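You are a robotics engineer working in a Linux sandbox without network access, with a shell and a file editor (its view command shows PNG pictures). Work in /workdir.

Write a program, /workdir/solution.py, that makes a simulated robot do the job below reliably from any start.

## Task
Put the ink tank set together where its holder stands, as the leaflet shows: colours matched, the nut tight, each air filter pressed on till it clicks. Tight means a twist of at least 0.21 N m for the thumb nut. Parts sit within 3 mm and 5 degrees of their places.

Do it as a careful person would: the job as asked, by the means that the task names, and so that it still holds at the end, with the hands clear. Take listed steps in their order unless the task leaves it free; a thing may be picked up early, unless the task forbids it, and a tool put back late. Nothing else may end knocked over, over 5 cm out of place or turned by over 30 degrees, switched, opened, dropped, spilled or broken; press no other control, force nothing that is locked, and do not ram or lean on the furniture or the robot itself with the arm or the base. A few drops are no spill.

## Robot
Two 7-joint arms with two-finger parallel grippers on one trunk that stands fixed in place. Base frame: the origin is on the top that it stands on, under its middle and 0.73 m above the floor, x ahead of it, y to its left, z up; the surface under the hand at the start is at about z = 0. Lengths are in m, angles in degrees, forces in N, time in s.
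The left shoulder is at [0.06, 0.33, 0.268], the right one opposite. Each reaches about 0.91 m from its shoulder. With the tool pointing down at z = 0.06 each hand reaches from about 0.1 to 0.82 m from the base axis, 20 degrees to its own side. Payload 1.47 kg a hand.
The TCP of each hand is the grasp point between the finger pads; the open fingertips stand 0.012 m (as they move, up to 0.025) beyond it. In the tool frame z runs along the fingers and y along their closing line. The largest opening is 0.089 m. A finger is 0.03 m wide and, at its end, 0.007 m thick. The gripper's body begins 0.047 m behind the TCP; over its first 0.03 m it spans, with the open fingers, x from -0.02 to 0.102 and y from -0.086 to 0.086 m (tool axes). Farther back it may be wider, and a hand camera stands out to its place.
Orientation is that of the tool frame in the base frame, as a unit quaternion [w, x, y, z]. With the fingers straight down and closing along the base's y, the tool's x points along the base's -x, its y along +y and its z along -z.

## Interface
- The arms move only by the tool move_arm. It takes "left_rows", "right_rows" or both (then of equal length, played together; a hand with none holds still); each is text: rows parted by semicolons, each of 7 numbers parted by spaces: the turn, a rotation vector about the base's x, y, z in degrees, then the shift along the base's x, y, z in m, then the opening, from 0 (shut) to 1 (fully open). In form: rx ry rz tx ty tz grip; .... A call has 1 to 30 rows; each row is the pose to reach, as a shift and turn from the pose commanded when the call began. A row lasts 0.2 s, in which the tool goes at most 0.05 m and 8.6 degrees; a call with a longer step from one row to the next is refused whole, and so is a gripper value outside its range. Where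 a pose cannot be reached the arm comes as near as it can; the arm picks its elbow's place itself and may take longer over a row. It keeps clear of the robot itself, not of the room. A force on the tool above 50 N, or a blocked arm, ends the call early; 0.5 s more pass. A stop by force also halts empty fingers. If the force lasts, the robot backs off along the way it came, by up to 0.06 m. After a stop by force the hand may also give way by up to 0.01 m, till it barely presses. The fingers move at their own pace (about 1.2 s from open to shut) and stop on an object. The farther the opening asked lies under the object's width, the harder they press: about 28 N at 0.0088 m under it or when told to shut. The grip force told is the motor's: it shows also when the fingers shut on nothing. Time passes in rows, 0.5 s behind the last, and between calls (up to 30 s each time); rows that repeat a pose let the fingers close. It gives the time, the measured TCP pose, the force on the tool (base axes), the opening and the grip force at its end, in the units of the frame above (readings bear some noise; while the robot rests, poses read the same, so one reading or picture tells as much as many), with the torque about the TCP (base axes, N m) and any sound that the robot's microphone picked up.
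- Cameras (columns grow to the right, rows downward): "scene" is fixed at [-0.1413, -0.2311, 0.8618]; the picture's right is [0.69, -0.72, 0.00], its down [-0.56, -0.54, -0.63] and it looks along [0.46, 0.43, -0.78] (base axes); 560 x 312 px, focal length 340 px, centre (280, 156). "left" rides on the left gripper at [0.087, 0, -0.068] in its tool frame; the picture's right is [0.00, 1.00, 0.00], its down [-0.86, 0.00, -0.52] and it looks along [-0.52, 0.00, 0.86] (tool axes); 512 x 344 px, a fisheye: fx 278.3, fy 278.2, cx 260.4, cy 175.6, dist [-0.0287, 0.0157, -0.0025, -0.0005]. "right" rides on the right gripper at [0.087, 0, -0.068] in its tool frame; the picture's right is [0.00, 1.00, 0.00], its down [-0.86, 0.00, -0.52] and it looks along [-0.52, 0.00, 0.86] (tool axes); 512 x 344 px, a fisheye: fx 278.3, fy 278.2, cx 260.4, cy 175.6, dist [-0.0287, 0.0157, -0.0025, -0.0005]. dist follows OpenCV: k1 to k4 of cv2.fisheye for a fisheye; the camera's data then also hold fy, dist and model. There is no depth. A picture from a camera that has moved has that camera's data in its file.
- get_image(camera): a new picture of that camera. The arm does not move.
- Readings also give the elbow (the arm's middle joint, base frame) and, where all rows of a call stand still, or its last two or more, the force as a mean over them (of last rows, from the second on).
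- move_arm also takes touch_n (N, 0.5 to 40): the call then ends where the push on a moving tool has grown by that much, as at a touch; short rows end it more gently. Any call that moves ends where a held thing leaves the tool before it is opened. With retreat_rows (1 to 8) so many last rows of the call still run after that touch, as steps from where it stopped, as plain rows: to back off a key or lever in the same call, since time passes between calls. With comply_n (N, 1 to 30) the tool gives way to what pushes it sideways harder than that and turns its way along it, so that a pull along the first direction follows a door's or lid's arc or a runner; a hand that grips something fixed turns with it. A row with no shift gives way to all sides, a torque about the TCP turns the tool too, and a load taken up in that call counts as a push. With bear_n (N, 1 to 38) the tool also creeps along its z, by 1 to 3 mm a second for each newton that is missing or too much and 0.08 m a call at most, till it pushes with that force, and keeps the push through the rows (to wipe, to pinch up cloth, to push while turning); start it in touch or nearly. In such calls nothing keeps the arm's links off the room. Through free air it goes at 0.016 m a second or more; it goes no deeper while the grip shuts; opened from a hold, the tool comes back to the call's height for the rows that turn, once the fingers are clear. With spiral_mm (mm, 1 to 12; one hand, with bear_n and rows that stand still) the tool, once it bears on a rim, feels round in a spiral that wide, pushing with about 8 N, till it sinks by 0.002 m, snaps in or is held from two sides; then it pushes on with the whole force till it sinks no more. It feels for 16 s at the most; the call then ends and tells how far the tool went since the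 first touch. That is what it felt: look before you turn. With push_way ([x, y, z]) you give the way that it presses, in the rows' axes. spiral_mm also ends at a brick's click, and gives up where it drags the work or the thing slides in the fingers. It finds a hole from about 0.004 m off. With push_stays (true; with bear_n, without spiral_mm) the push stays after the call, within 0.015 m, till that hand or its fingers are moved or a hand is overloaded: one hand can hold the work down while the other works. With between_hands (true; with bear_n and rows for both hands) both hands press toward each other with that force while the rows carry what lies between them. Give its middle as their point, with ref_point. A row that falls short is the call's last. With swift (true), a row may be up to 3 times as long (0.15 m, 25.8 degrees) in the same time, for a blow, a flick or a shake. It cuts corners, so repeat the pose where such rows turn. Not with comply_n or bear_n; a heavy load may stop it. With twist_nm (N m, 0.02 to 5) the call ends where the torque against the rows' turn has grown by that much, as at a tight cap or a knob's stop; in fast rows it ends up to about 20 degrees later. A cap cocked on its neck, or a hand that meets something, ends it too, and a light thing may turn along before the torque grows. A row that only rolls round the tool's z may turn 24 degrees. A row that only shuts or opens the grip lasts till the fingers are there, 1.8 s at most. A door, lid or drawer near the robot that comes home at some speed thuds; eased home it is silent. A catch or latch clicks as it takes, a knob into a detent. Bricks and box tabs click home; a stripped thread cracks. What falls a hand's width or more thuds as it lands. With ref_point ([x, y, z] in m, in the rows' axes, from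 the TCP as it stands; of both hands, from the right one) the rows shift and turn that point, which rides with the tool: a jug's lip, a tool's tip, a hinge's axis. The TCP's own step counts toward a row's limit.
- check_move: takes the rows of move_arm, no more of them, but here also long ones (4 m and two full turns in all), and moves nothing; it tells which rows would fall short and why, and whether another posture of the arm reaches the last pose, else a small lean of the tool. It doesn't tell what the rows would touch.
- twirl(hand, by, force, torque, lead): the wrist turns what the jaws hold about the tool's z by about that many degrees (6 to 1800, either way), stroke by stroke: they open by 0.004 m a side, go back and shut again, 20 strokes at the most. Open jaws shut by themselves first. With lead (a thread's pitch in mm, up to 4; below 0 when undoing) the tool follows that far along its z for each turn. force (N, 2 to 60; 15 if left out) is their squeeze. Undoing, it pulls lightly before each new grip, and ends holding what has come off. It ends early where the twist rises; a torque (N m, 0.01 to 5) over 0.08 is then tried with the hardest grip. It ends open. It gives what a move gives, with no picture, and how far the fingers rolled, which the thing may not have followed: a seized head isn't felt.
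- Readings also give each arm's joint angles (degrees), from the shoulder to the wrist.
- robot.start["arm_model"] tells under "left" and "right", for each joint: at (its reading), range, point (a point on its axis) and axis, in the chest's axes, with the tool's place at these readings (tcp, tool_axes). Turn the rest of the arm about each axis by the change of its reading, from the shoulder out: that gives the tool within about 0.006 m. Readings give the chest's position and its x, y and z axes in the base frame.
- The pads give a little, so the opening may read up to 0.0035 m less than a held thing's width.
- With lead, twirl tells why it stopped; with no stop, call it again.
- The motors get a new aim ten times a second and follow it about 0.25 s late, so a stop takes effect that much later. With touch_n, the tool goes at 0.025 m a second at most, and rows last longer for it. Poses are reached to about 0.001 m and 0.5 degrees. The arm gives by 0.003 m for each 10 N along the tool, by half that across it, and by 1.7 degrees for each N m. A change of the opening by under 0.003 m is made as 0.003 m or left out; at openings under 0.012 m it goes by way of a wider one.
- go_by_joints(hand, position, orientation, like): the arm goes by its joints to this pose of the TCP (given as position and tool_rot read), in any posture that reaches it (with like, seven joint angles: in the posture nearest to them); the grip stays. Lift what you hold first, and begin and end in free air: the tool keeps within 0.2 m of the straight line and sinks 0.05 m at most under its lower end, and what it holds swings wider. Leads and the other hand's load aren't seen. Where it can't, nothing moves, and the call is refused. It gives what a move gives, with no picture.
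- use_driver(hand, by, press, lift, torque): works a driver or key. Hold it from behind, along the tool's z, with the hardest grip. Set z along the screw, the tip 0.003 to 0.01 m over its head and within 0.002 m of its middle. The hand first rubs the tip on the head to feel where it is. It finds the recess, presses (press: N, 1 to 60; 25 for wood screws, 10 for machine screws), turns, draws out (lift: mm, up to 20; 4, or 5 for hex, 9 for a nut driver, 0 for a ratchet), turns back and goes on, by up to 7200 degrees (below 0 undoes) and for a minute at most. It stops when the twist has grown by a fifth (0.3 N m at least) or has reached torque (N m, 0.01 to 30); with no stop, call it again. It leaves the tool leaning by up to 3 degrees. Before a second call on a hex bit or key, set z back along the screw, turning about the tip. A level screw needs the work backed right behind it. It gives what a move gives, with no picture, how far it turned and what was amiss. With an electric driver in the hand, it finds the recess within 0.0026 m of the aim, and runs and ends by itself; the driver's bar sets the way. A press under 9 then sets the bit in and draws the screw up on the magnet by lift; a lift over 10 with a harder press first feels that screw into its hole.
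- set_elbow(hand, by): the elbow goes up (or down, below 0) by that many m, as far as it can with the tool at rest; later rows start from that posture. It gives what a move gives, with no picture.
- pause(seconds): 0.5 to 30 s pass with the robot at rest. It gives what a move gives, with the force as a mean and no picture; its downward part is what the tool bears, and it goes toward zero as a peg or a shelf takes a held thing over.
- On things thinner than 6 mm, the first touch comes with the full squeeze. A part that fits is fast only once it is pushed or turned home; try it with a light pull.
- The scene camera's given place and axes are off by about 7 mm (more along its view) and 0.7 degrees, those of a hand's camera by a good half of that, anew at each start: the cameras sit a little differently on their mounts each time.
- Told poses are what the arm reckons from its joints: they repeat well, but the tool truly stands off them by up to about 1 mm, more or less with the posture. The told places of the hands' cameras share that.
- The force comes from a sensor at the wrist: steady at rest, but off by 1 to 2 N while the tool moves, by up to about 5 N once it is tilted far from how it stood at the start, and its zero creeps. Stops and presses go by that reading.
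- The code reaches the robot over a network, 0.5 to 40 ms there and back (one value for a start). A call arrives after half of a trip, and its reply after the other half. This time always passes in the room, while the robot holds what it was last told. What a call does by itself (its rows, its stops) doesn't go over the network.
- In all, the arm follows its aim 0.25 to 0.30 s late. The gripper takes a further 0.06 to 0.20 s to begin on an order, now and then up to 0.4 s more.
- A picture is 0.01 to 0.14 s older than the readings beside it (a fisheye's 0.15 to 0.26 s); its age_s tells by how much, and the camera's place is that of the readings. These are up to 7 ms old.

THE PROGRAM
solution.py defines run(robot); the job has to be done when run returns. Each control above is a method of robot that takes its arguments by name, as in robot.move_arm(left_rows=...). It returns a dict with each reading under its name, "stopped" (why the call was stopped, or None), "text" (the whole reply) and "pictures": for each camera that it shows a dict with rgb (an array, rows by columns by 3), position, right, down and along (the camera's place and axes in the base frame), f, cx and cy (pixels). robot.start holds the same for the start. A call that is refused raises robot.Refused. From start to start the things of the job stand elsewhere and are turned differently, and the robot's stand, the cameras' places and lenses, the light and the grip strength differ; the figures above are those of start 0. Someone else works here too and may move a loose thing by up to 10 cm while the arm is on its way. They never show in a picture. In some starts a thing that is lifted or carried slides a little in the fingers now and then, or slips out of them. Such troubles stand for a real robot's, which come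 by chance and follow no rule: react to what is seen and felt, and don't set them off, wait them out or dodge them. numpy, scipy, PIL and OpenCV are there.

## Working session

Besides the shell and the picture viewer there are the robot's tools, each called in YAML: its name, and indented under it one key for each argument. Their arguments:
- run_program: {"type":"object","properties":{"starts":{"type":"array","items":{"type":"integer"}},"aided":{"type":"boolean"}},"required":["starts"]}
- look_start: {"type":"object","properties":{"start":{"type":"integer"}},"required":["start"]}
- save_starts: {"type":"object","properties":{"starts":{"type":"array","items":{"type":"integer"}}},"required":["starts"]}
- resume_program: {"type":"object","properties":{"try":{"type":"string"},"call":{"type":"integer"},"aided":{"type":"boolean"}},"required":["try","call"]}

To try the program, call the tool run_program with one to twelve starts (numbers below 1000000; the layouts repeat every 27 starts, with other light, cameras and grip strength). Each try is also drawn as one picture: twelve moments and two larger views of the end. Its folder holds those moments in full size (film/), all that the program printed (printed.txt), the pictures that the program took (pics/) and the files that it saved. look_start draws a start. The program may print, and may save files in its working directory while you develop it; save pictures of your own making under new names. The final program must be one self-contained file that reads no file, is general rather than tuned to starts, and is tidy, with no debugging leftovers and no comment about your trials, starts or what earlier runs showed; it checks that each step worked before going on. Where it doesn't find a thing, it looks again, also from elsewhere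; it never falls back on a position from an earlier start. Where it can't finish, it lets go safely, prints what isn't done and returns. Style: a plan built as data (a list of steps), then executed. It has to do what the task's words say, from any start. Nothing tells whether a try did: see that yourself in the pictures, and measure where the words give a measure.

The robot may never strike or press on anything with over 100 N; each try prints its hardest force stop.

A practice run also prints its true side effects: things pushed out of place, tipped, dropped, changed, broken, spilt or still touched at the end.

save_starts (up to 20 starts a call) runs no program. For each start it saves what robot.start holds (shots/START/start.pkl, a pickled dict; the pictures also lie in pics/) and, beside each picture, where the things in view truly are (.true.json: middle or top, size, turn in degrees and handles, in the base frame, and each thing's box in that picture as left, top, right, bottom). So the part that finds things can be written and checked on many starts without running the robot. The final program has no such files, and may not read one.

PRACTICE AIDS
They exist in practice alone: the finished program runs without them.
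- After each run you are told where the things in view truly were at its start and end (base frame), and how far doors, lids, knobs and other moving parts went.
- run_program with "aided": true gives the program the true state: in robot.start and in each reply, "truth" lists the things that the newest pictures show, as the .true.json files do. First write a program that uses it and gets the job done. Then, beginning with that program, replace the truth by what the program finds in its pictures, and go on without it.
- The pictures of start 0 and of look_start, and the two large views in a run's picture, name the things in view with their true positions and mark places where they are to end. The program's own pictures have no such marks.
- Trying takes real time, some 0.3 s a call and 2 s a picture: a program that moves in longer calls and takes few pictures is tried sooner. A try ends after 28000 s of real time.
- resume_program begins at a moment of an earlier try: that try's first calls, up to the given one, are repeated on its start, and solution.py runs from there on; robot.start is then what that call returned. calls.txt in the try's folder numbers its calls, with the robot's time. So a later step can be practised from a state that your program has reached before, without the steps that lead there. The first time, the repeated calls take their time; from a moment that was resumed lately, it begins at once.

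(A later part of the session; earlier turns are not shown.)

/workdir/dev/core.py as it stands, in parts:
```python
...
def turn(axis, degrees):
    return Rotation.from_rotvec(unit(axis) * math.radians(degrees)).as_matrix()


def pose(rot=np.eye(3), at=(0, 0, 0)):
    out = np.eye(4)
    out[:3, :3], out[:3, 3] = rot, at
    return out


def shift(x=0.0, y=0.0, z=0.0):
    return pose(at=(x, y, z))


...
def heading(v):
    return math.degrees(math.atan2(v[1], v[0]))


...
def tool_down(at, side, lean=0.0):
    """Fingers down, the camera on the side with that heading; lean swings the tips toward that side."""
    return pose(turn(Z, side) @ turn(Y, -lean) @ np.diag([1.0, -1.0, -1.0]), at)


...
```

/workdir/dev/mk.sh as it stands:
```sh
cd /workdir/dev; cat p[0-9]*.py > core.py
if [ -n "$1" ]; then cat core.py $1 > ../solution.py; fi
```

```bash
cd /workdir; sed -e "s/{'stopped': None} \[\]//" runs/007_start9/log.txt | cut -c1-330 | sed -e "s/{'stopped': \"stopped in row \([0-9]*\) ([a-z]* hand): the force on the tool changed.*/TOUCH row \1/" | tail -n 88 | cut -c1-300
```

```text
open t 91.5 [0.27   0.1392 0.0916] F [0.0, 0.0, 0.0] M [-0.01, 0.0, 0.0] op 0.0625 0.0 
 seated [ 1.3885 -0.2431  0.6573] 1.101788743932861 0.547000018205671
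pre black ink tank [0.269  0.4751 0.0084] 91.2023610849102 0.9022344302700226
at t 105.2 [0.2692 0.4752 0.0829] F [0.1, 0.2, 0.3] M [-0.04, 0.02, 0.0] op 0.0705 0.0 
shut t 107.8 [0.2695 0.4754 0.083 ] F [0.0, 0.0, 0.4] M [0.0, 0.01, 0.0] op 0.05 27.2 
lifted t 110.7 [0.2687 0.4751 0.2225] F [0.2, 0.2, -1.2] M [-0.04, 0.04, -0.01] op 0.05 27.1 
 inhand shift [-0.035  -0.2178 -0.7823] rot [-0.045  -0.4129  0.2778] 0.703105886994698
 holder [ 0.1679 -0.1556  0.0396] -0.3183371716803253 0.6954768742312064
over t 116.5 [0.2699 0.0965 0.1234] F [0.1, 0.4, -1.0] M [-0.06, 0.03, -0.02] op 0.05 27.2 
insert t 119.2 [0.2704 0.0967 0.0913] F [0.1, 0.6, 0.9] M [0.06, -0.02, 0.0] op 0.05 27.4 TOUCH row 10
 height over floor 0.0004376026565734159
open t 120.1 [0.2704 0.0967 0.0912] F [-0.1, -0.1, 0.4] M [0.0, 0.0, -0.01] op 0.0625 0.0 
 seated [0.2435 1.771  0.1137] 1.5459944547644668 0.75332455157897
calib right [-3.7517 -0.0541 -4.6326  0.8931 -2.2018 -0.1702] [0.2605 0.1755 0.009 ] -0.12073564902088073 0.3153896422088229
pre clamp bar [ 0.2326 -0.0647  0.0208] -0.15895913845470888 0.6920894086840326
at t 155.4 [ 0.232  -0.0647  0.0414] F [0.4, 0.3, 0.3] M [-0.05, 0.05, 0.0] op 0.0485 0.0 
shut t 156.8 [ 0.232  -0.0646  0.0416] F [0.3, 0.3, 0.3] M [0.0, 0.0, -0.01] op 0.028 27.8 
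lifted t 159.7 [ 0.2324 -0.0648  0.1813] F [0.0, 0.3, -1.0] M [-0.04, 0.0, 0.0] op 0.028 27.8 
 inhand shift [-0.8965 -0.1627 -0.2754] rot [-0.0384  0.3505 -0.0224] 0.5613155676389303
over t 164.3 [0.2603 0.1765 0.1444] F [0.3, 0.0, -0.9] M [0.0, 0.04, 0.0] op 0.028 27.7 
insert t 167.3 [0.2604 0.1763 0.1178] F [-0.2, -0.1, 0.4] M [0.06, -0.03, 0.0] op 0.028 27.5 TOUCH row 11
 height 0.0002742022733978472
open t 168.4 [0.2604 0.1763 0.1177] F [-0.1, 0.1, 0.3] M [-0.02, -0.02, 0.0] op 0.0405 0.0 
 seated [-0.1237  2.1078  2.2154] 1.0351326360626236 0.42612418312227734
pre thumb nut [ 0.1277  0.1088 -0.    ] -14.478539302330818 1.0
at t 178.4 [0.1279 0.1083 0.04  ] F [0.1, 0.0, 0.5] M [-0.01, 0.01, 0.0] op 0.0505 0.1 
shut t 179.8 [0.1278 0.1083 0.04  ] F [0.1, 0.0, 0.6] M [0.0, 0.01, 0.0] op 0.0295 27.2 
lifted t 182.9 [0.1283 0.1083 0.1804] F [0.0, 0.5, -0.3] M [-0.09, -0.01, 0.0] op 0.0295 28.0 
 inhand shift [-0.1262  0.2768 -0.1372] rot [ 0.0393  4.2195 -0.0007] 0.8238801136370474
over t 187.2 [0.2605 0.1742 0.1636] F [0.1, 0.2, 0.2] M [-0.04, 0.01, 0.0] op 0.0295 28.3 
touch t 189.1 [0.2607 0.1747 0.1529] F [0.4, 0.5, 0.6] M [-0.08, 0.11, -0.02] op 0.0295 27.9 TOUCH row 7
 height over stud top -0.006457352151847229
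spiral t 206.3 [0.2605 0.1746 0.1528] F [-2.8, -4.7, 10.9] M [-0.09, -0.03, -0.04] op 0.0295 27.3 {'stopped': None, 'the right tool went since the first touch': [-0.0003, -0.0001, -0.0001]} ['the right tool went since the first touch: [-0.0003, -0.0001, -0.0001]']
 height over stud top -0.006559789534796134
twirl t 271.7 [0.2606 0.1754 0.1501] F [0.3, 0.3, -0.1] M [-0.05, 0.05, -0.01] op 0.0445 0.0 {'stopped': None, 'fingers rolled': 1080.0, 'strokes': 7} ['fingers rolled: 1080.0', 'strokes: 7']
 height over stud top -0.009254426417751302
twirl t 339.0 [0.2608 0.1756 0.1483] F [0.4, 0.5, 0.0] M [-0.08, 0.05, 0.0] op 0.0445 0.0 {'stopped': None, 'fingers rolled': 588.0, 'strokes': 9} ['fingers rolled: 588.0', 'strokes: 9']
 height over stud top -0.011054300845008191
twirl t 386.9 [0.2604 0.175  0.1469] F [0.1, 0.9, 0.3] M [-0.13, 0.02, 0.0] op 0.0445 0.1 {'stopped': 'the twist at the wrist rose to the torque asked for', 'fingers rolled': 476.0, 'strokes': 5} ['fingers rolled: 476.0', 'strokes: 5', 'stopped: the twist at the wrist rose to the torque asked for']
 height over stud top -0.012465992460788583
pre cyan air filter [ 0.2805 -0.1737  0.009 ] 53.44692175986035 0.9774559972836421
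at t 400.2 [ 0.2806 -0.1736  0.0367] F [0.3, 0.6, 0.2] M [-0.09, 0.04, -0.01] op 0.0413 0.0 
shut t 401.7 [ 0.2807 -0.1736  0.0368] F [0.4, 0.3, 0.2] M [-0.05, 0.05, 0.0] op 0.0208 27.7 
lifted t 404.6 [ 0.2803 -0.1734  0.1782] F [0.0, 0.5, 0.2] M [-0.08, 0.0, -0.01] op 0.0208 28.1 
 inhand shift [-0.1796  0.4099 -0.2141] rot [-0.0175 -0.4043 -0.0002] 0.578883318190879
over t 410.0 [0.2612 0.2544 0.1481] F [0.4, 0.2, 0.3] M [-0.02, 0.05, 0.0] op 0.0208 28.1 
touch t 411.5 [0.2605 0.2537 0.1439] F [-0.1, 0.1, 0.1] M [-0.01, -0.02, 0.0] op 0.0208 28.1 TOUCH row 5
 height over nipple top -0.0007126694969733782
spiral t 419.4 [0.2604 0.2529 0.1384] F [-0.3, -0.7, 1.8] M [-0.09, 0.04, -0.01] op 0.0208 27.8 {'stopped': 'stopped in row 4 (right hand): it sank and bears again, or is held from two sides; the commanded pose is now the measured one', 'the right tool went since the first touch': [-0.0001, -0.0008,
 height over nipple top -0.0062127331867595365
 inhand shift [-0.4586  0.1543 -0.1202] rot [-0.0008  1.6611  0.0002] 0.6062537057946126
open t 421.7 [0.2607 0.2528 0.1383] F [0.1, 0.4, 0.2] M [-0.07, 0.01, 0.0] op 0.032 0.1 
pre magenta air filter [0.3949 0.1243 0.009 ] -46.00009763707914 0.9696969696969697
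at t 431.2 [0.3949 0.1243 0.0369] F [-0.5, 0.6, 0.5] M [-0.1, -0.08, -0.01] op 0.0408 0.1 
shut t 432.6 [0.3949 0.1243 0.0369] F [-0.4, 0.6, 0.5] M [-0.09, -0.06, 0.0] op 0.0208 27.8 
lifted t 435.5 [0.3946 0.1239 0.1774] F [0.2, 0.4, -0.2] M [-0.06, 0.02, -0.01] op 0.0208 27.9 
 inhand shift [-0.8872  0.0534 -0.3302] rot [ 0.0068  2.4854 -0.0003] 0.7107695682093185
over t 439.7 [0.2601 0.2125 0.148 ] F [0.1, 0.6, 0.4] M [-0.09, 0.01, -0.01] op 0.0208 28.2 
touch t 441.2 [0.2604 0.2122 0.1443] F [0.1, 0.1, 0.6] M [-0.09, -0.01, 0.0] op 0.0208 28.2 TOUCH row 5
 height over nipple top -0.00026146410542315923
spiral t 444.2 [0.2609 0.2118 0.138 ] F [0.1, 0.0, 2.0] M [-0.07, 0.03, 0.0] op 0.0205 28.0 {'stopped': 'stopped in row 4 (right hand): it sank and bears again, or is held from two sides; the commanded pose is now the measured one', 'the right tool went since the first touch': [0.0005, -0.0005, -0.0
 height over nipple top -0.006563245762287145
 inhand shift [-0.206  0.265  0.069] rot [-0.022  -0.0813  0.0008] 0.5358416969963229
open t 446.5 [0.2609 0.2119 0.1379] F [0.1, 0.2, 0.2] M [-0.03, 0.01, 0.0] op 0.0325 0.0 
pre yellow air filter [ 0.1756 -0.004  -0.    ] 158.5659206709218 0.9844960660200852
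at t 456.8 [ 0.1787 -0.0016  0.0362] F [1.4, -5.4, 19.6] M [-0.05, -0.69, -0.13] op 0.0428 2.9 
shut t 457.9 [ 0.1751 -0.0021  0.0345] F [-2.3, -0.9, 2.2] M [-0.07, 0.06, -0.03] op 0.0208 27.8 {'stopped': 'stopped in row 1 (right hand): the force on the tool passed its limit at 66 N (the readings are from after the stop); the commanded pose is now the measured one', 'stops so far': '1, the har
lifted t 460.7 [ 0.1756 -0.0019  0.1746] F [0.0, 0.1, 0.4] M [-0.03, 0.02, -0.02] op 0.0 22.7 {'stopped': None, 'stops so far': '1, the hardest at 66 N'} ['stops so far: 1, the hardest at 66 N']
 inhand shift [ 0.  0. -0.] rot [-0. -0.  0.] 0.0
over t 466.9 [0.2611 0.1412 0.154 ] F [0.1, 0.5, 0.4] M [-0.08, 0.01, -0.01] op 0.0 22.7 {'stopped': None, 'stops so far': '1, the hardest at 66 N'} ['stops so far: 1, the hardest at 66 N']
touch t 469.1 [0.2607 0.1419 0.142 ] F [0.0, 0.0, 1.4] M [-0.07, 0.02, 0.0] op 0.0 22.0 TOUCH row 9
 height over nipple top -0.009495013559480361
spiral t 486.3 [0.2599 0.1455 0.1418] F [-0.9, -3.0, 8.1] M [-0.23, 0.04, -0.02] op 0.0 22.8 {'stopped': None, 'the right tool went since the first touch': [-0.0008, 0.0032, 0.0], 'stops so far': '1, the hardest at 66 N'} ['the right tool went since the first touch: [-0.0008, 0.0032, 0.0]', 'stops s
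 height over nipple top -0.009692402270392683
 inhand shift [ 0. -0.  0.] rot [-0. -0. -0.] 0.0
open t 489.1 [0.2598 0.1455 0.1417] F [0.2, 0.4, 0.0] M [-0.07, 0.02, -0.01] op 0.032 0.1 {'stopped': None, 'stops so far': '1, the hardest at 66 N'} ['stops so far: 1, the hardest at 66 N']
pre black air filter [ 0.4599 -0.0508  0.009 ] -69.11869561815597 0.9504947431159743
at t 500.4 [ 0.4597 -0.051   0.0375] F [0.3, 0.5, 0.4] M [-0.06, 0.04, -0.01] op 0.0408 0.1 {'stopped': None, 'stops so far': '1, the hardest at 66 N'} ['stops so far: 1, the hardest at 66 N']
shut t 501.9 [ 0.4596 -0.0509  0.0375] F [-0.1, 0.5, 0.1] M [-0.07, -0.02, -0.01] op 0.0208 27.4 {'stopped': None, 'stops so far': '1, the hardest at 66 N'} ['stops so far: 1, the hardest at 66 N']
lifted t 505.0 [ 0.4588 -0.0509  0.1773] F [0.2, 0.3, 0.3] M [-0.05, 0.02, -0.02] op 0.0208 28.4 {'stopped': None, 'stops so far': '1, the hardest at 66 N'} ['stops so far: 1, the hardest at 66 N']
 inhand shift [-1.3513  0.3097  0.412 ] rot [ 0.0318  3.9552 -0.0002] 0.6864928713504305
over t 509.5 [0.2603 0.0981 0.1492] F [-0.1, 0.2, 0.0] M [-0.02, -0.03, -0.01] op 0.0208 27.9 {'stopped': None, 'stops so far': '1, the hardest at 66 N'} ['stops so far: 1, the hardest at 66 N']
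touch t 511.1 [0.2603 0.0976 0.1446] F [0.2, 0.2, 0.8] M [-0.09, 0.01, -0.01] op 0.0208 27.7 TOUCH row 5
 height over nipple top -0.0013036845600838814
spiral t 514.0 [0.2607 0.0975 0.1381] F [-0.1, -0.1, 2.3] M [-0.14, 0.02, -0.01] op 0.0208 27.7 {'stopped': 'stopped in row 4 (right hand): it sank and bears again, or is held from two sides; the commanded pose is now the measured one', 'the right tool went since the first touch': [0.0003, -0.0003, 
 height over nipple top -0.007803975389866227
 inhand shift [-0.2513  0.2954 -0.1189] rot [ 0.0093  1.5606 -0.0003] 0.6988120686430109
open t 516.2 [0.2608 0.0975 0.1381] F [0.1, 0.9, 0.3] M [-0.13, 0.01, -0.01] op 0.0315 0.1 {'stopped': None, 'stops so far': '1, the hardest at 66 N'} ['stops so far: 1, the hardest at 66 N']
```

```bash
cd /workdir; cat dev/p2_shapes.py dev/p3_parts.py dev/p4_vision.py; cat dev/devlib.py
```

```text
# ---------------------------------------------------------------- shapes

NONE, CYAN, MAGENTA, YELLOW, BLACK, WHITE, HOLLOW, METAL, HIDDEN = range(9)
INKS = {"cyan": CYAN, "magenta": MAGENTA, "yellow": YELLOW, "black": BLACK}
FILM = 1e-4


@dataclass
class Solid:
    """A box, or a cylinder along z, between two corners."""
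    low: np.ndarray
    high: np.ndarray
    paint: int
    round: bool = False

    def __post_init__(self):
        self.low, self.high = np.array(self.low, float), np.array(self.high, float)
        self.middle, self.half = (self.low + self.high) / 2, (self.high - self.low) / 2

    def enter(self, origin, way):
        """How far each ray goes till it enters (inf where it misses); coordinates come first."""
        near, far = 0.0, np.inf
        for k in [2] if self.round else range(3):
            a, b = (self.low[k] - origin[k]) / way[k], (self.high[k] - origin[k]) / way[k]
            near, far = np.maximum(near, np.minimum(a, b)), np.minimum(far, np.maximum(a, b))
        if self.round:
            x, y = origin[0] - self.middle[0], origin[1] - self.middle[1]
            a, b = way[0] ** 2 + way[1] ** 2, x * way[0] + y * way[1]
            root = np.sqrt(np.maximum(b * b - a * (x * x + y * y - self.half[0] ** 2), 0))
            near, far = np.maximum(near, (-b - root) / a), np.minimum(far, (root - b) / a)
        return np.where(near < far, near, np.inf)

    def distance(self, points):
        d = np.abs(points - self.middle)
        if self.round:
            d = np.stack([np.hypot(d[..., 0], d[..., 1]) - self.half[0], d[..., 2] - self.half[2]], -1)
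        else:
            d = d - self.half
        return np.linalg.norm(np.maximum(d, 0), axis=-1) + np.minimum(d.max(-1), 0)

    def edges(self, eye, spacing):
        """Points and tangents along the edges, and along a cylinder's outline as seen from eye."""
        def spread(length, least=2):
            n = max(least, int(length / spacing + 0.37))
            return (2 * np.arange(n) + 1) / n - 1

        def ends(k):
            return (-1, 1) if self.half[k] > 2 * FILM else (0,)

        points, tangents = [], []

        def line(at, k):
            if self.half[k] > 2 * FILM:
                along = spread(2 * self.half[k])[:, None] * np.eye(3)[k]
                points.append(at + along * max(self.half[k] - 0.001, self.half[k] / 2))
                tangents.append(np.tile(np.eye(3)[k], (len(along), 1)))

        if self.round:
            radius = self.half[0]
            a = np.pi * spread(2 * np.pi * radius, 12)
            ring = np.stack([np.cos(a), np.sin(a), 0 * a], 1)
            for end in ends(2):
                points.append(self.middle + radius * ring + end * self.half[2] * Z)
                tangents.append(np.cross(Z, ring))
            dx, dy = (eye - self.middle)[:2]
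            swing = math.acos(min(1.0, radius / max(math.hypot(dx, dy), 1e-6)))
            for a in math.atan2(dy, dx) + np.array([-swing, swing]):
                line(self.middle + radius * np.array([math.cos(a), math.sin(a), 0]), 2)
        else:
            for k, i, j in ((0, 1, 2), (1, 2, 0), (2, 0, 1)):
                for u in ends(i):
                    for v in ends(j):
                        line(self.middle + self.half * (u * np.eye(3)[i] + v * np.eye(3)[j]), k)
        return np.vstack(points), np.vstack(tangents)


def box(xs, ys, zs, paint):
    low, high = np.sort([xs, ys, zs], axis=1).T
    return Solid(low, high, paint)


def rod(x, y, diameter, zs, paint):
    r = diameter / 2
    return Solid((x - r, y - r, zs[0]), (x + r, y + r, zs[1]), paint, True)


def around(middle, width):
    return middle - width / 2, middle + width / 2


class Shape:
    """Painted solids in a thing's own frame; those as thin as a film are marks on the others."""

    def __init__(self, solids, spacing=0.003):
        self.solids, self.spacing = solids, spacing
        self.bulk = [s for s in solids if s.half.min() > 2 * FILM]
        self.low = np.min([s.low for s in solids], 0)
        self.high = np.max([s.high for s in solids], 0)
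        self.middle = (self.low + self.high) / 2
        self.radius = np.linalg.norm(self.high - self.low) / 2

    def cast(self, origin, way):
        """The paint that each ray meets first, and how far away."""
        origin, way = np.moveaxis(origin, -1, 0), np.moveaxis(way, -1, 0)
        way = np.where(np.abs(way) < 1e-7, np.float32(1e-7), way)
        depth = np.full(way.shape[1:], np.inf, way.dtype)
        paint = np.zeros(way.shape[1:], int)
        for solid in self.solids:
            far = solid.enter(origin, way)
            paint[far < depth] = solid.paint
            depth = np.minimum(depth, far)
        return paint, depth

    def distance(self, points):
        return np.min([s.distance(points) for s in self.bulk], 0)

    def edges(self, eye):
        points, tangents = zip(*(s.edges(eye, self.spacing) for s in self.solids))
        return np.vstack(points), np.vstack(tangents)


def finger_reach(opening):
    """How far the fingertips stand beyond the TCP: the linkage swings them out as it shuts."""
    return math.sqrt(0.055 ** 2 - (opening / 2 - 0.009) ** 2) - 0.030


def finger_shape(opening):
    tip, half = finger_reach(opening), opening / 2
    solids = []
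    for s in (-1, 1):
        solids.append(box((-0.0175, 0.0175), (s * (half - 0.001), s * (half + 0.012)), (tip - 0.05, tip + 0.002), HIDDEN))
        solids.append(box((-0.02, 0.02), (s * half, s * (half + 0.045)), (tip - 0.1, tip - 0.032), HIDDEN))
    return Shape(solids + [box((-0.03, 0.03), (-0.06, 0.06), (-0.12, -0.045), HIDDEN)])


# ---------------------------------------------------------------- the set's parts

BOARD_TOP = 0.009
POCKETS = (0.078, 0.036, -0.036, -0.078)  # along the holder, from its stud
POCKET_FLOOR, HOLDER_TOP, STUD_TOP = 0.008, 0.036, 0.1105
SPIGOT = 0.010  # ahead of a tank's middle
LID_TOP, COLLAR_TOP, NIPPLE_TOP = 0.080, 0.091, 0.100
BAR_THICK = 0.010


def holder_shape(inks=()):
    """Its origin is under the stud; x points from the coloured patches to the back."""
    solids = [box((-0.023, 0.043), around(0, 0.2062), (POCKET_FLOOR, HOLDER_TOP), WHITE),
              box((-0.0416, 0.046), around(0, 0.212), (0, POCKET_FLOOR), METAL),
              rod(0, 0, 0.007, (HOLDER_TOP, STUD_TOP), HIDDEN)]
    for y in POCKETS:
        solids.append(box(around(SPIGOT, 0.0513), around(y, 0.0353), around(HOLDER_TOP, FILM), HOLLOW))
    for y, ink in zip(POCKETS, inks):
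        solids.append(box(around(-0.033, 0.0117), around(y, 0.0277), around(POCKET_FLOOR, FILM), ink))
        solids.append(box(around(-0.023, FILM), around(y, 0.0279), (0.0143, 0.0299), ink))
    return Shape(solids, 0.005)


def tank_shape(ink):
    xs, ys = around(0, 0.0493), around(0, 0.0332)
    return Shape([box(xs, ys, (0, 0.0648), ink), box(xs, ys, (0.0648, LID_TOP), WHITE),
                  rod(-SPIGOT, 0, 0.014, (LID_TOP, COLLAR_TOP), WHITE),
                  rod(-SPIGOT, 0, 0.007, (COLLAR_TOP, NIPPLE_TOP), WHITE),
                  box((0.0042, 0.0199), around(0, 0.0237), around(LID_TOP, FILM), ink),
                  box(around(xs[0], FILM), around(0, 0.0265), (0.0297, 0.0620), WHITE)])


def bar_shape():
    """Its polished sides mirror what is round it, so only the top face is painted."""
    top = around(BAR_THICK, 2 * FILM)
    return Shape([box(around(0, 0.0279), around(0, 0.1937), (0, BAR_THICK - FILM), NONE),
                  box(around(0, 0.028), around(0, 0.1938), around(BAR_THICK, FILM), METAL),
                  rod(0, 0, 0.0075, top, HOLLOW)] + [rod(0, y, 0.016, top, HOLLOW) for y in POCKETS])


def nut_shape():
    return Shape([rod(0, 0, 0.0298, (0.0145, 0.027), BLACK), rod(0, 0, 0.014, (0, 0.0145), BLACK)], 0.002)


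def filter_shape(ink):
    return Shape([rod(0, 0, 0.0206, (0, 0.0166), ink), rod(0, 0, 0.013, (0.0166, 0.0175), WHITE)], 0.002)


# ---------------------------------------------------------------- pictures

def ramp(x, zero, one):
    return np.clip((x - zero) / (one - zero), 0, 1)


def sample(image, uv):
    """The image's values between pixels."""
    flat = np.float32(uv).reshape(-1, 2)
    rows = -(-len(flat) // 1024)
    grid = np.resize(flat, (rows, 1024, 2))
    values = cv2.remap(image, grid[..., 0], grid[..., 1], cv2.INTER_LINEAR, borderMode=cv2.BORDER_REPLICATE)
    return values.reshape(rows * 1024, -1)[:len(flat)].reshape(uv.shape[:-1] + image.shape[2:])


class Lens:
    """A hand camera: its fisheye, how it truly sits against the told place, and its white."""

    def __init__(self, picture):
        self.focal = np.array([picture["f"], picture.get("fy", picture["f"])])
        self.centre = np.array([picture["cx"], picture["cy"]])
        self.size = np.array(picture["rgb"].shape[1::-1])
        self.bend = np.poly1d([*picture["dist"][::-1], 1.0])
        self.error = np.zeros(6)
        self.white = np.percentile(picture["rgb"].reshape(-1, 3), 97, axis=0)
        angles = np.linspace(0, 1.4, 400)
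        flat = (np.stack(np.meshgrid(*map(np.arange, self.size)), -1) - self.centre) / self.focal
        angle = np.interp(np.linalg.norm(flat, axis=-1), angles * self.bend(angles ** 2), angles)[..., None]
        self.rays = np.concatenate([unit(flat) * np.sin(angle), np.cos(angle)], -1)

    def project(self, points):
        angle = np.arctan2(np.linalg.norm(points[..., :2], axis=-1), points[..., 2])
        bent = np.where(angle < 1.4, angle * self.bend(angle ** 2), 9.0)
        return self.centre + self.focal * unit(points[..., :2]) * bent[..., None]

    def shows(self, uv, margin=4):
        return ((uv >= margin) & (uv < self.size - 1 - margin)).all(-1)


def told_camera(picture):
    axes = np.array([picture["right"], picture["down"], picture["along"]]).T
    return pose(Rotation.from_matrix(axes).as_matrix(), picture["position"])


class View:
    """A picture with the poses of its camera and of the hand that took it."""

    def __init__(self, picture, lens, tool, opening):
        self.raw, self.lens, self.tool = picture["rgb"], lens, tool
        self.told = told_camera(picture)
        self.fingers = finger_shape(opening)
        self.develop()

    @property
    def camera(self):
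        return self.told @ nudge(self.lens.error)

    def project(self, points):
        return self.lens.project(apply(inv(self.camera), points))

    def rays(self, u, v):
        return self.lens.rays[v, u] @ self.camera[:3, :3].T

    def on_level(self, u, v, height):
        """Where pixels' rays meet a level plane."""
        eye, rays = self.camera[:3, 3], self.rays(u, v)
        return eye + rays * ((height - eye[2]) / np.minimum(rays[..., 2:], -1e-3))

    def develop(self):
        """Per paint: how much each pixel looks like it (like), and a value that rises into it (rise)."""
        self.rgb = cv2.GaussianBlur(np.float32(self.raw / self.lens.white), (0, 0), 0.7)
        log = np.log(self.rgb + 0.03)
        red, blue = log[..., 0] - log[..., 1], log[..., 2] - log[..., 1]
        light = np.log(self.rgb.max(-1) + 0.03)
        mean = self.rgb.mean(-1)
        like = np.zeros((HIDDEN + 1,) + red.shape, np.float32)
        like[CYAN] = ramp(-red, 0.27, 0.55) * ramp(blue, -0.15, 0.0)
        like[MAGENTA] = ramp(red + blue, 0.2, 0.6) * ramp(red, 0.1, 0.25)
        like[YELLOW] = ramp(-blue - 1.5 * np.maximum(red - 0.1, 0), 0.3, 0.6)
        self.inked = like.max(0)
        self.board = ramp(-red, 0.04, 0.11) * (1 - self.inked)
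        plain = 1 - self.inked - self.board
        like[BLACK] = np.maximum(plain * ramp(mean, 0.44, 0.28), (1 - self.inked) * ramp(mean, 0.22, 0.15))
        like[WHITE] = like[METAL] = plain * ramp(mean, 0.28, 0.44)
        like[HOLLOW] = (1 - self.inked) * ramp(mean, 0.7, 0.4)
        self.like = like
        self.rise = like.copy()
        self.rise[BLACK] = 0.5 * like[BLACK] - light
        self.rise[WHITE] = 0.7 * (plain + light)
        self.rise[METAL] = plain
        self.rise[HOLLOW] = -light

    def hidden(self, rays, others):
        """How far rays from the camera go till they meet the fingers or one of the (shape, pose) others."""
        eye = self.camera[:3, 3]
        depth = np.full(len(rays), np.inf)
        for shape, at in [(self.fingers, self.tool), *others]:
            to = apply(at, shape.middle) - eye
            near = (np.linalg.norm(np.cross(rays, to), axis=1) < shape.radius)
            if near.any():
                depth[near] = np.minimum(depth[near], shape.cast(apply(inv(at), eye), rays[near] @ at[:3, :3])[1])
        return depth

    def borders(self, shape, at, others=()):
        """The thing's visible borders between paints: points and directions across, and the two paints."""
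        eye = apply(inv(at), self.camera[:3, 3])
        points, tangents = shape.edges(eye)
        across = unit(np.cross(tangents, points - eye))
        far = np.linalg.norm(points - eye, axis=1)
        steps = np.array([-2.0, -0.3, 0.3, 2.0])[:, None, None] * (far / self.lens.focal[0])[:, None]
        rays = unit(points + steps * across - eye)
        paint, depth = shape.cast(eye, rays)
        cover = self.hidden(rays.reshape(-1, 3) @ at[:3, :3].T, others).reshape(depth.shape)
        keep = (paint[0] == paint[1]) & (paint[2] == paint[3]) & (paint[1] != paint[2])
        keep &= (np.abs(depth[1:3].min(0) - far) < 0.004) & (paint != HIDDEN).all(0)
        keep &= (cover > far + 0.002).all(0) & self.lens.shows(self.project(apply(at, points)))
        return points[keep], tangents[keep], across[keep], paint[1][keep], paint[2][keep]

    def match(self, shape, at, reach, others=()):
        """Look for the thing's borders within reach pixels of where they are expected."""
        points, tangents, across, before, after = self.borders(shape, at, others)
        if len(points) < 4:
            return Match(self, np.zeros((0, 3)), np.zeros((0, 2)), np.zeros((0, 2)), np.zeros(0), 0)
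        uv, ahead, aside = (self.project(apply(at, points + 1e-4 * d)) for d in (0, tangents, across))
        along = unit(ahead - uv)
        normal = along[:, ::-1] * [1, -1]
        normal *= np.sign(((aside - uv) * normal).sum(1, keepdims=True))
        offsets = np.arange(-reach - 2, reach + 2.1, 0.5)
        line = uv[:, None] + offsets[:, None] * normal[:, None]
        colour = np.mean([sample(self.rgb, line + d * along[:, None]) for d in (-1, 0, 1)], 0)
        rise = np.zeros(line.shape[:2])
        for paint in set(before) | set(after):
            rise += sample(self.rise[paint], line) * ((after == paint) * 1.0 - (before == paint))[:, None]
        slope = np.linalg.norm(colour[:, 5:-3] - colour[:, 3:-5], axis=-1)
        sure = ramp(rise[:, 8:] - rise[:, :-8], 0.1, 0.6) * ramp(slope, 0.008, 0.04)
        peak = (slope[:, 1:-1] >= slope[:, :-2]) & (slope[:, 1:-1] > slope[:, 2:])
        merit = peak * (sure * slope ** 0.3)[:, 1:-1] / (1 + (offsets[5:-5] / reach) ** 2)
        best, rows = merit.argmax(1) + 1, np.arange(len(uv))
        left, top, right = (slope[rows, best + d] for d in (-1, 0, 1))
        offset = offsets[4 + best] + 0.25 * (left - right) / np.minimum(left - 2 * top + right, -1e-9)
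        weight = sure[rows, best] * (merit.max(1) > 0)
        found = weight > 0.1
        target = uv + offset[:, None] * normal
        return Match(self, points[found], target[found], normal[found], weight[found], len(points))


@dataclass
class Match:
    view: View
    points: np.ndarray
    target: np.ndarray
    normal: np.ndarray
    weight: np.ndarray
    expected: int

    def misses(self, at):
        return ((self.view.project(apply(at, self.points)) - self.target) * self.normal).sum(1)


def solve(misses, start, weight, slack, scale, prior=None):
    """Robust least squares; slack is how far each unknown may be expected to lie from its prior."""
    x = np.array(start, float)
    prior = np.zeros(len(x)) if prior is None else prior
    for _ in range(4):
        r = misses(x)
        jac = np.stack([(misses(x + 1e-6 * e) - r) / 1e-6 for e in np.eye(len(x))], 1)
        w = weight / (1 + (r / scale) ** 2)
        normal = jac.T @ (w[:, None] * jac) + np.diag(1 / np.square(slack))
        x -= np.linalg.solve(normal, jac.T @ (w * r) + (x - prior) / np.square(slack))
    return x


def refine(shape, at, views, slack, others=(), axes=np.eye(3), reaches=(7, 4, 2.5, 2)):
    """Fit a pose to the borders in the views; also tell what share of the borders is where it should be."""
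    pivot = pose(axes, apply(at, shape.middle))
    rest = inv(pivot) @ at
    x = np.zeros(6)
    for reach in reaches:
        matches = [view.match(shape, pivot @ nudge(x) @ rest, reach, others) for view in views]
        weight = np.concatenate([m.weight for m in matches])
        if len(weight) < 8:
            return at, 0.0

        def misses(trial):
            return np.concatenate([m.misses(pivot @ nudge(trial) @ rest) for m in matches])

        x = solve(misses, x, weight, slack, reach / 4)
    return pivot @ nudge(x) @ rest, weight[np.abs(misses(x)) < 1].sum() / sum(m.expected for m in matches)


def calibrate(lens, shape, at, views, others=()):
    """Fit the camera's mounting and the holder's place together to views from all sides."""
    slack = [0.004, 0.004, 0.006, 0.006, 0.006, 0.006, 0.02, 0.02, 0.0003, 0.0005, 0.0005, 0.1]
    x = np.r_[lens.error, np.zeros(6)]
    for reach in (12, 8, 5, 3, 2):
        matches = [view.match(shape, at @ nudge(x[6:]), reach, others) for view in views]
        weight = np.concatenate([m.weight for m in matches])

        def misses(trial):
            lens.error = trial[:6]
            return np.concatenate([m.misses(at @ nudge(trial[6:])) for m in matches])

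        x = solve(misses, x, 0.1 * weight, slack, reach / 4)
    return at @ nudge(x[6:]), weight[np.abs(misses(x)) < 1].sum() / max(1, sum(m.expected for m in matches))

from core import *
import pickle,json
from PIL import Image
np.set_printoptions(precision=4,suppress=True,linewidth=200)
def truth(s): return {t['name']:t for t in json.load(open(f'/workdir/shots/{s%27}/pics/000_scene.true.json'))['things']}
def toolof(r,h):
    w,x,y,z=r[h+'_tool_rot']; return pose(Rotation.from_quat([x,y,z,w]).as_matrix(),r[h+'_position'])
def whiten(lens,views):
    px=[]
    for v in views:
        u,w=np.meshgrid(np.arange(0,512,3),np.arange(0,220,3))
        g=v.on_level(u,w,0.0)
        ok=(g[...,0]>0.08)&(g[...,0]<0.5)&(g[...,1]>-0.3)&(g[...,1]<0.7)
        px.append(v.raw[w[ok],u[ok]])
    px=np.vstack(px).astype(float); lum=px.sum(1)
    level=np.percentile(lum,92)
    top=px[(lum>np.percentile(lum,80))&(px.max(1)<250)]
    c=np.median(top/top.sum(1,keepdims=True),0)
    lens.white=c*level
def loadviews(f):
    L=pickle.load(open(f,'rb')); lens={}; V=[]
    for e in L:
        h=e['cam']
        if h not in lens: lens[h]=Lens(e['pic'])
        v=View(e['pic'],lens[h],toolof(e['read'],h),e['read'][h+'_opening']); v.hand=h; v.tag=e['tag']; V.append(v)
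    for h in lens:
        vs=[v for v in V if v.hand==h]
        whiten(lens[h],[v for v in vs if v.tag=='survey'] or vs)
        for v in vs: v.develop()
    return V,lens
def draw(v,items,scale=3,crop=None,matches=()):
    im=np.uint8(np.clip(v.raw/v.lens.white*230,0,255))
    im=cv2.resize(im,None,fx=scale,fy=scale,interpolation=cv2.INTER_CUBIC)
    for sh,at in items:
        p=v.borders(sh,at)[0]
        for u in v.project(apply(at,p)) if len(p) else []:
            cv2.circle(im,tuple(np.int32((u+0.5)*scale)),1,(255,0,0),-1)
    for m in matches:
        for u in m.target: cv2.circle(im,tuple(np.int32((u+0.5)*scale)),1,(0,255,0),-1)
    if crop is not None:
        c,(w,h)=crop; u=np.int32((v.project(np.array(c))+.5)*scale)
        u=np.clip(u,-2000,3000); M=np.float32([[1,0,w/2-u[0]],[0,1,h/2-u[1]]]); im=cv2.warpAffine(im,M,(w,h))
    return im
def sheet(ims,n,f):
    h=max(i.shape[0] for i in ims); w=max(i.shape[1] for i in ims)
    W=np.zeros((h*-(-len(ims)//n),w*n,3),np.uint8)
    for k,i in enumerate(ims): W[h*(k//n):h*(k//n)+i.shape[0],w*(k%n):w*(k%n)+i.shape[1]]=i
    Image.fromarray(W).save(f)
def classmap(v):
    pal=np.array([[0,0,0],[0,255,255],[255,0,255],[255,255,0],[255,0,0],[200,200,200]],float)
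    im=np.tensordot(v.like[:6].transpose(1,2,0),pal,1)+v.board[...,None]*[0,40,120]
    return np.uint8(np.clip(im,0,255))
```

```bash
cd /workdir; grep -n "^spiral" runs/007_start9/log.txt | sed -e "s/.*went since the first touch': \(\[[^]]*\]\)/\1/" | cut -c1-120; ls runs/007_start9 runs/007_start9/film | head -40; cat runs/007_start9/printed.txt | head; grep -c . runs/007_start9/calls.txt; cat shots/9/pics/000_scene.true.json | head -c 2500
```

```text
[-0.0003, -0.0001, -0.0001]} ['the right tool went since the first touch: [-0.0003, -0.0001, -0.0001]']
[-0.0001, -0.0008, -0.0001], 'stopped in row 4 (right hand)': 'it sank and bears again, or is held from two sides; the c
[0.0005, -0.0005, -0.0063], 'stopped in row 4 (right hand)': 'it sank and bears again, or is held from two sides; the co
[-0.0008, 0.0032, 0.0], 'stops so far': '1, the hardest at 66 N'} ['the right tool went since the first touch: [-0.0008,
[0.0003, -0.0003, -0.0062], 'stops so far': '1, the hardest at 66 N', 'stopped in row 4 (right hand)': 'it sank and bear
runs/007_start9:
calls.txt
film
film.png
log.pkl
log.txt
pics
printed.txt
solution.py

runs/007_start9/film:
00_0s.png
01_15s.png
02_39s.png
03_57s.png
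04_77s.png
05_105s.png
06_126s.png
07_160s.png
08_187s.png
09_339s.png
10_454s.png
11_523s.png
255
{"time_s": 0.0, "things": [{"name": "cyan ink tank", "centre": [0.386, 0.23, 0.059], "size": [0.034, 0.05, 0.1], "yaw": -96.0, "tilt": 0, "foot_top_z": [0.009, 0.109], "box": [273, 124, 293, 153]}, {"name": "magenta ink tank", "centre": [0.204, 0.517, 0.059], "size": [0.034, 0.05, 0.1], "yaw": 4.0, "tilt": 0, "foot_top_z": [0.009, 0.109]}, {"name": "yellow ink tank", "centre": [0.357, 0.4, 0.059], "size": [0.034, 0.05, 0.1], "yaw": 111.0, "tilt": 0, "foot_top_z": [0.009, 0.109], "box": [231, 99, 249, 129]}, {"name": "black ink tank", "centre": [0.269, 0.475, 0.059], "size": [0.034, 0.05, 0.1], "yaw": 1.0, "tilt": 0, "foot_top_z": [0.009, 0.109], "box": [195, 102, 216, 131]}, {"name": "clamp bar", "centre": [0.232, -0.065, 0.026], "size": [0.194, 0.028, 0.01], "yaw": -90.0, "tilt": 0, "foot_top_z": [0.021, 0.031], "box": [289, 211, 352, 271]}, {"name": "cyan air filter", "centre": [0.28, -0.174, 0.02], "size": [0.021, 0.021, 0.021], "yaw": -40.0, "tilt": 0, "foot_top_z": [0.009, 0.03], "box": [359, 253, 368, 263]}, {"name": "magenta air filter", "centre": [0.394, 0.124, 0.02], "size": [0.021, 0.021, 0.021], "yaw": -136.0, "tilt": 0, "foot_top_z": [0.009, 0.03], "box": [305, 159, 312, 168]}, {"name": "yellow air filter", "centre": [0.175, -0.005, 0.011], "size": [0.021, 0.021, 0.021], "yaw": 66.0, "tilt": 0, "foot_top_z": [0.0, 0.021], "box": [283, 236, 291, 245]}, {"name": "black air filter", "centre": [0.459, -0.051, 0.02], "size": [0.021, 0.021, 0.021], "yaw": -162.0, "tilt": 0, "foot_top_z": [0.009, 0.03], "box": [364, 181, 372, 190]}, {"name": "thumb nut", "centre": [0.127, 0.108, 0.014], "size": [0.03, 0.03, 0.028], "yaw": -103.0, "tilt": 0, "foot_top_z": [0.0, 0.028],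 "box": [240, 216, 251, 228]}, {"name": "leaflet", "centre": [0.635, 0.175, 0.133], "size": [0.42, 0.193, 0.265], "yaw": -90.0, "tilt": 0, "foot_top_z": [0.0, 0.265], "box": [283, 17, 429, 170]}, {"name": "blue project board", "centre": [0.355, 0.175, 0.011], "size": [0.74, 0.34, 0.021], "yaw": -90.0, "tilt": 0, "foot_top_z": [0.0, 0.021], "box": [194, 80, 414, 287]}, {"name": "tank holder", "centre": [0.262, 0.175, 0.064], "size": [0.212, 0.088, 0.11], "yaw": -90.0, "tilt": 0, "foot_top_z": [0.009, 0.12], "box": [232, 146, 302, 211]}]}
```

View /workdir/start0/pics/000_scene.png

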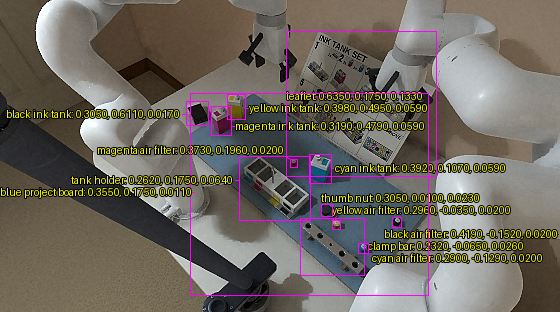

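```bash
cd /workdir; tail -n 12 runs/007_start9/calls.txt | cut -c1-200; python3 - <<'E'
import pickle
for s in (3,9):
    L=pickle.load(open(f'runs/007_start{s}/log.pkl','rb'))
    print(s,[(i,e['tag'],e['read'].get('heard')) for i,e in enumerate(L) if e['read'].get('heard')], len(L))
print([ (i,e['tag']) for i,e in enumerate(L)])
E
python3 - <<'E'
import json,math
for s in range(27):
    T=json.load(open(f'/workdir/shots/{s}/pics/000_scene.true.json'))['things']
    o=[]
    for t in T:
        x,y,z=t['centre']
        if any(k in t['name'] for k in('tank','filter','nut')) and 'holder' not in t['name']:
            rl=math.hypot(x-.06,y-.33); rr=math.hypot(x-.06,y+.33); rp=math.hypot(x,y)
            if t['tilt']>0 or rl<.2 or rr<.2 or rp<.16 or abs(x-(.185 if s!=17 else .135))<.03: o.append(f"{t['name'].split()[0][:3]}{t['name'].split()[-1][0]}({x},{y},t{t['tilt']},y{t['yaw']:.0f},z{t['foot_top_z'][0]})")
    print(s,len(T),' '.join(o))
E
```

```text
244 511.1 s move_arm
245 514.0 s move_arm
246 515.0 s pause
247 515.0 s get_image
248 516.2 s move_arm
249 517.4 s move_arm
250 518.4 s pause
251 518.4 s get_image
252 519.6 s move_arm
253 522.0 s go_by_joints
254 523.1 s pause
255 523.1 s get_image
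3 [] 47
9 [] 47
[(0, 'cal'), (1, 'cal'), (2, 'cal'), (3, 'cal'), (4, 'pre cyan ink tank'), (5, 'hover cyan'), (6, 'after cyan'), (7, 'pre magenta ink tank'), (8, 'hover magenta'), (9, 'after magenta'), (10, 'pre yellow ink tank'), (11, 'hover yellow'), (12, 'after yellow'), (13, 'pre black ink tank'), (14, 'hover black'), (15, 'after black'), (16, 'cal'), (17, 'cal'), (18, 'cal'), (19, 'cal'), (20, 'pre clamp bar'), (21, 'hover bar'), (22, 'after bar'), (23, 'pre thumb nut'), (24, 'hover nut'), (25, 'nut on'), (26, 'twirl'), (27, 'twirl'), (28, 'twirl'), (29, 'after nut'), (30, 'pre cyan air filter'), (31, 'hover cyan filter'), (32, 'pressed'), (33, 'after cyan filter'), (34, 'pre magenta air filter'), (35, 'hover magenta filter'), (36, 'pressed'), (37, 'after magenta filter'), (38, 'pre yellow air filter'), (39, 'hover yellow filter'), (40, 'pressed'), (41, 'after yellow filter'), (42, 'pre black air filter'), (43, 'hover black filter'), (44, 'pressed'), (45, 'after black filter'), (46, 'end')]
0 13 blat(0.305,0.611,t90,y105,z0.0)
1 13 magt(0.154,0.391,t0,y65,z0.0) yelf(0.113,0.151,t0,y-117,z0.0)
2 13 magt(0.225,0.404,t0,y-31,z0.009) blat(0.137,0.408,t0,y131,z0.0) cyaf(0.17,-0.109,t0,y-111,z0.0) yelf(0.13,0.053,t0,y101,z0.0) thun(0.17,-0.008,t0,y50,z0.0)
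3 13 blat(0.222,0.378,t0,y-78,z0.009) yelf(0.142,-0.023,t0,y-156,z0.0)
4 13 cyaf(0.289,-0.209,t90,y3,z-0.002) thun(0.147,0.023,t0,y137,z0.0)
5 13 magt(0.191,0.542,t0,y-179,z0.009) blat(0.154,0.461,t0,y68,z0.0) blaf(0.341,-0.217,t90,y172,z-0.002) thun(0.127,0.171,t0,y57,z0.0)
6 13 magt(0.137,0.474,t0,y-177,z0.0) blat(0.189,0.366,t0,y18,z0.009) cyaf(0.279,-0.255,t88,y-33,z-0.004) yelf(0.128,0.094,t0,y121,z0.0) thun(0.119,0.154,t0,y-71,z0.0)
7 13 blat(0.186,0.492,t0,y-180,z0.009) yelf(0.133,-0.062,t88,y106,z-0.004) thun(0.175,0.013,t0,y-19,z0.0)
8 13 yelf(0.124,-0.008,t0,y-106,z0.0) thun(0.166,-0.054,t94,y90,z-0.006)
9 13 magt(0.204,0.517,t0,y4,z0.009) yelf(0.175,-0.005,t0,y66,z0.0)
10 13 magt(0.192,0.536,t0,y-114,z0.009) blat(0.229,0.41,t0,y-104,z0.009) yelf(0.174,-0.07,t0,y14,z0.0) thun(0.102,0.123,t0,y7,z0.0)
11 13 magt(0.201,0.438,t0,y-18,z0.009) blat(0.114,0.563,t90,y63,z0.0) thun(0.171,0.067,t0,y-34,z0.0)
12 12 blat(0.214,0.376,t0,y84,z0.009) cyaf(0.096,-0.11,t0,y-95,z0.0) thun(0.171,-0.005,t0,y-140,z0.0)
13 13 magt(0.219,0.358,t0,y179,z0.009) yelf(0.143,-0.036,t88,y176,z-0.004) thun(0.11,0.235,t180,y82,z0.0)
14 13 magt(0.12,0.462,t90,y-126,z0.0) blat(0.161,0.369,t0,y18,z0.0) yelf(0.19,0.188,t0,y157,z0.009) thun(0.149,0.034,t0,y-98,z0.0)
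15 13 blat(0.168,0.428,t17,y-56,z0.0) yelf(0.108,0.108,t0,y-91,z0.0) thun(0.104,0.026,t0,y-23,z0.0)
16 13 blat(0.274,0.605,t90,y132,z0.0) yelf(0.17,-0.056,t0,y-178,z0.0) thun(0.062,0.172,t0,y71,z0.0)
17 13 magt(0.065,0.439,t90,y99,z0.0) cyaf(0.095,-0.122,t0,y64,z0.0) yelf(0.096,0.194,t0,y87,z0.0) thun(0.125,0.045,t0,y157,z0.0)
18 13 magt(0.124,0.47,t90,y7,z0.0) cyaf(0.287,-0.208,t90,y-1,z-0.002) yelf(0.077,0.027,t0,y-125,z0.0)
19 13 magt(0.217,0.363,t0,y4,z0.009) blat(0.203,0.523,t0,y-42,z0.009) cyaf(0.281,-0.217,t90,y-180,z-0.002) thun(0.172,0.278,t0,y-138,z0.0)
20 13 blat(0.19,0.52,t0,y111,z0.009) cyaf(0.174,-0.12,t0,y15,z0.0) yelf(0.191,0.109,t0,y-73,z0.009) thun(0.088,0.168,t0,y-139,z0.0)
21 13 magt(0.19,0.417,t0,y-55,z0.009) thun(0.119,-0.087,t0,y-24,z0.0)
22 13 blat(0.151,0.389,t0,y-145,z0.0) cyaf(0.136,-0.154,t0,y-157,z0.0) thun(0.187,0.232,t0,y103,z0.009)
23 13 magt(0.204,0.471,t0,y-16,z0.009) yelt(0.398,0.609,t90,y59,z0.0) blat(0.109,0.432,t0,y117,z0.0) cyaf(0.174,-0.128,t0,y-94,z0.0) yelf(0.19,-0.027,t0,y-41,z0.009)
24 13 magt(0.239,0.412,t0,y-174,z0.009) blat(0.118,0.481,t90,y-32,z0.0) yelf(0.174,-0.027,t0,y75,z0.0) thun(0.127,0.181,t0,y98,z0.0)
25 13 blat(0.204,0.374,t0,y95,z0.009) thun(0.133,0.188,t0,y67,z0.0)
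26 13 magt(0.229,0.388,t0,y65,z0.009) yelf(0.149,0.19,t0,y-16,z0.0) thun(0.187,0.071,t0,y178,z0.009)
```

```bash
cd /workdir/dev; cat > x2.py <<'E'
import pickle
OUT=open('log.txt','w')
def say(*a): print(*a,file=OUT,flush=True)
np.set_printoptions(precision=4,suppress=True,linewidth=200)
class H:
    def __init__(s,robot,h):
        s.r,s.h=robot,h; s.g=1; s.read(robot.pause(seconds=0.5))
    def read(s,o,tag=None):
        w,x,y,z=o[s.h+'_tool_rot']; s.T=pose(Rotation.from_quat([x,y,z,w]).as_matrix(),o[s.h+'_position']); s.op=o[s.h+'_opening']; s.o=o
        if tag:
            say(tag,'t',o['clock'],s.T[:3,3],'%.1f'%heading(s.T[:3,0]),'F',o[s.h+'_ft_force'],'M',o[s.h+'_wrist_torque'],'op',s.op,o[s.h+'_grip_force'],(o['stopped'] or '')[:90],o.get('heard'),[l for l in o['text'].split('\n') if not l.startswith(('left_','right_','chest','clock','stop','heard'))])
        return o
    def move(s,T=None,g=None,step=0.02,hold=0,tag=None,deg=6,**kw):
        T=s.T if T is None else T
        if g is not None: s.g=g
        rv=Rotation.from_matrix(T[:3,:3]@s.T[:3,:3].T).as_rotvec(degrees=True); d=T[:3,3]-s.T[:3,3]
        n=max(1,math.ceil(np.linalg.norm(d)/step),math.ceil(np.linalg.norm(rv)/deg))
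        fr=[(i+1)/n for i in range(n)]+[1]*hold
        return s.read(s.r.move_arm(**{s.h+'_rows':';'.join(' '.join('%.5f'%v for v in [*(rv*f),*(d*f),s.g]) for f in fr)},**kw),tag)
def run(robot):
    say(list(robot.start.keys()))
    R=H(robot,'right'); R.g=0
    R.move(tool_down([0.2605,0.253,0.18],90))
    for y,mode in ((0.2529,'steps'),(0.2115,'bear'),(0.0975,'touch')):
        R.move(tool_down([0.2605,y,0.18],90)); R.move(tool_down([0.2605,y,0.162],90),tag='over')
        R.move(tool_down([0.2605,y,0.15],90),step=0.001,touch_n=3,tag='touch')
        if mode=='steps':
            for f in (10,15,20,25,30,35,38):
                o=R.move(hold=9,bear_n=f,tag='bear %d'%f)
                if o.get('heard'): break
        elif mode=='bear':
            R.move(hold=12,bear_n=38,tag='bear 38')
        else:
            R.move(shift(z=-0.016)@R.T,step=0.001,touch_n=40,tag='touch 40')
        R.read(robot.pause(seconds=0.5),'rest')
        R.move(tool_down([0.2605,y,0.18],90),tag='up')
    R.move(tool_down([0.2605,0.1752,0.18],90),g=0.045/0.0888,hold=5)
    R.move(tool_down([0.2605,0.1752,0.147],90),step=0.005,touch_n=5,tag='at nut')
    R.move(g=0,tag='shut')
    for k in range(3):
        T0=R.T.copy()
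        R.move(R.T@pose(turn(Z,2)),deg=0.5,hold=3,tag='roll 2')
        R.read(robot.pause(seconds=0.5),'rest')
    R.move(R.T@pose(turn(Z,15)),deg=0.5,twist_nm=0.26,tag='twist')
    R.read(robot.pause(seconds=0.5),'rest')
    R.move(g=0.5,tag='open'); R.move(shift(z=0.04)@R.T)
E
sh mk.sh x2.py
```

```text
(no output)
```

resume_program:
  try: "007_start9"
  call: 255
  aided: true

```text
start 9: the program crashed; ended at 527 s after 5 calls; force stops 1, the hardest at 66 N; side effects: none; picture: runs/008_start9/film.png
truly, at the start (base frame, m): cyan ink tank middle [0.386, 0.23, 0.059], turned -96.0 degrees; magenta ink tank middle [0.204, 0.517, 0.059], turned 4.0 degrees; yellow ink tank middle [0.357, 0.4, 0.059], turned 111.0 degrees; black ink tank middle [0.269, 0.475, 0.059], turned 1.0 degrees; clamp bar middle [0.232, -0.065, 0.026], turned -90.0 degrees; cyan air filter middle [0.28, -0.174, 0.02], turned -40.0 degrees; magenta air filter middle [0.394, 0.124, 0.02], turned -136.0 degrees; yellow air filter middle [0.175, -0.005, 0.011], turned 66.0 degrees; black air filter middle [0.459, -0.051, 0.02], turned -162.0 degrees; thumb nut middle [0.127, 0.108, 0.014], turned -103.0 degrees; leaflet middle [0.635, 0.175, 0.133], turned -90.0 degrees; blue project board middle [0.355, 0.175, 0.011], turned -90.0 degrees; tank holder middle [0.262, 0.175, 0.064], turned -90.0 degrees
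truly, at the end (base frame, m): cyan ink tank middle [0.27, 0.253, 0.067], turned -90.0 degrees; magenta ink tank middle [0.27, 0.211, 0.067], turned -90.0 degrees; yellow ink tank middle [0.27, 0.14, 0.067], turned -90.0 degrees; black ink tank middle [0.27, 0.097, 0.067], turned -90.0 degrees; clamp bar middle [0.26, 0.176, 0.102], turned -90.0 degrees; cyan air filter middle [0.26, 0.253, 0.121], turned -4.0 degrees; magenta air filter middle [0.26, 0.211, 0.121], turned -119.0 degrees; yellow air filter middle [0.146, 0.014, 0.01], turned 136.0 degrees; black air filter middle [0.26, 0.097, 0.121], turned -121.0 degrees; thumb nut middle [0.26, 0.175, 0.121], turned -149.0 degrees; tank holder middle [0.262, 0.175, 0.064], turned -90.0 degrees; blue project board middle [0.355, 0.175, 0.011], turned -90.0 degrees; leaflet middle [0.635, 0.175, 0.133], turned -90.0 degrees
Traceback (most recent call last):
  File "solution.py", line 559, in run
    R.move(tool_down([0.2605,y,0.15],90),step=0.001,touch_n=3,tag='touch')
    ~~~~~~^^^^^^^^^^^^^^^^^^^^^^^^^^^^^^^^^^^^^^^^^^^^^^^^^^^^^^^^^^^^^^^^
  File "solution.py", line 552, in move
    return s.read(s.r.move_arm(**{s.h+'_rows':';'.join(' '.join('%.5f'%v for v in [*(rv*f),*(d*f),s.g]) for f in fr)},**kw),tag)
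                  ~~~~~~~~~~~~^^^^^^^^^^^^^^^^^^^^^^^^^^^^^^^^^^^^^^^^^^^^^^^^^^^^^^^^^^^^^^^^^^^^^^^^^^^^^^^^^^^^^^^^^^^^^
Refused: rows must be text of numbers, spaces and semicolons
```

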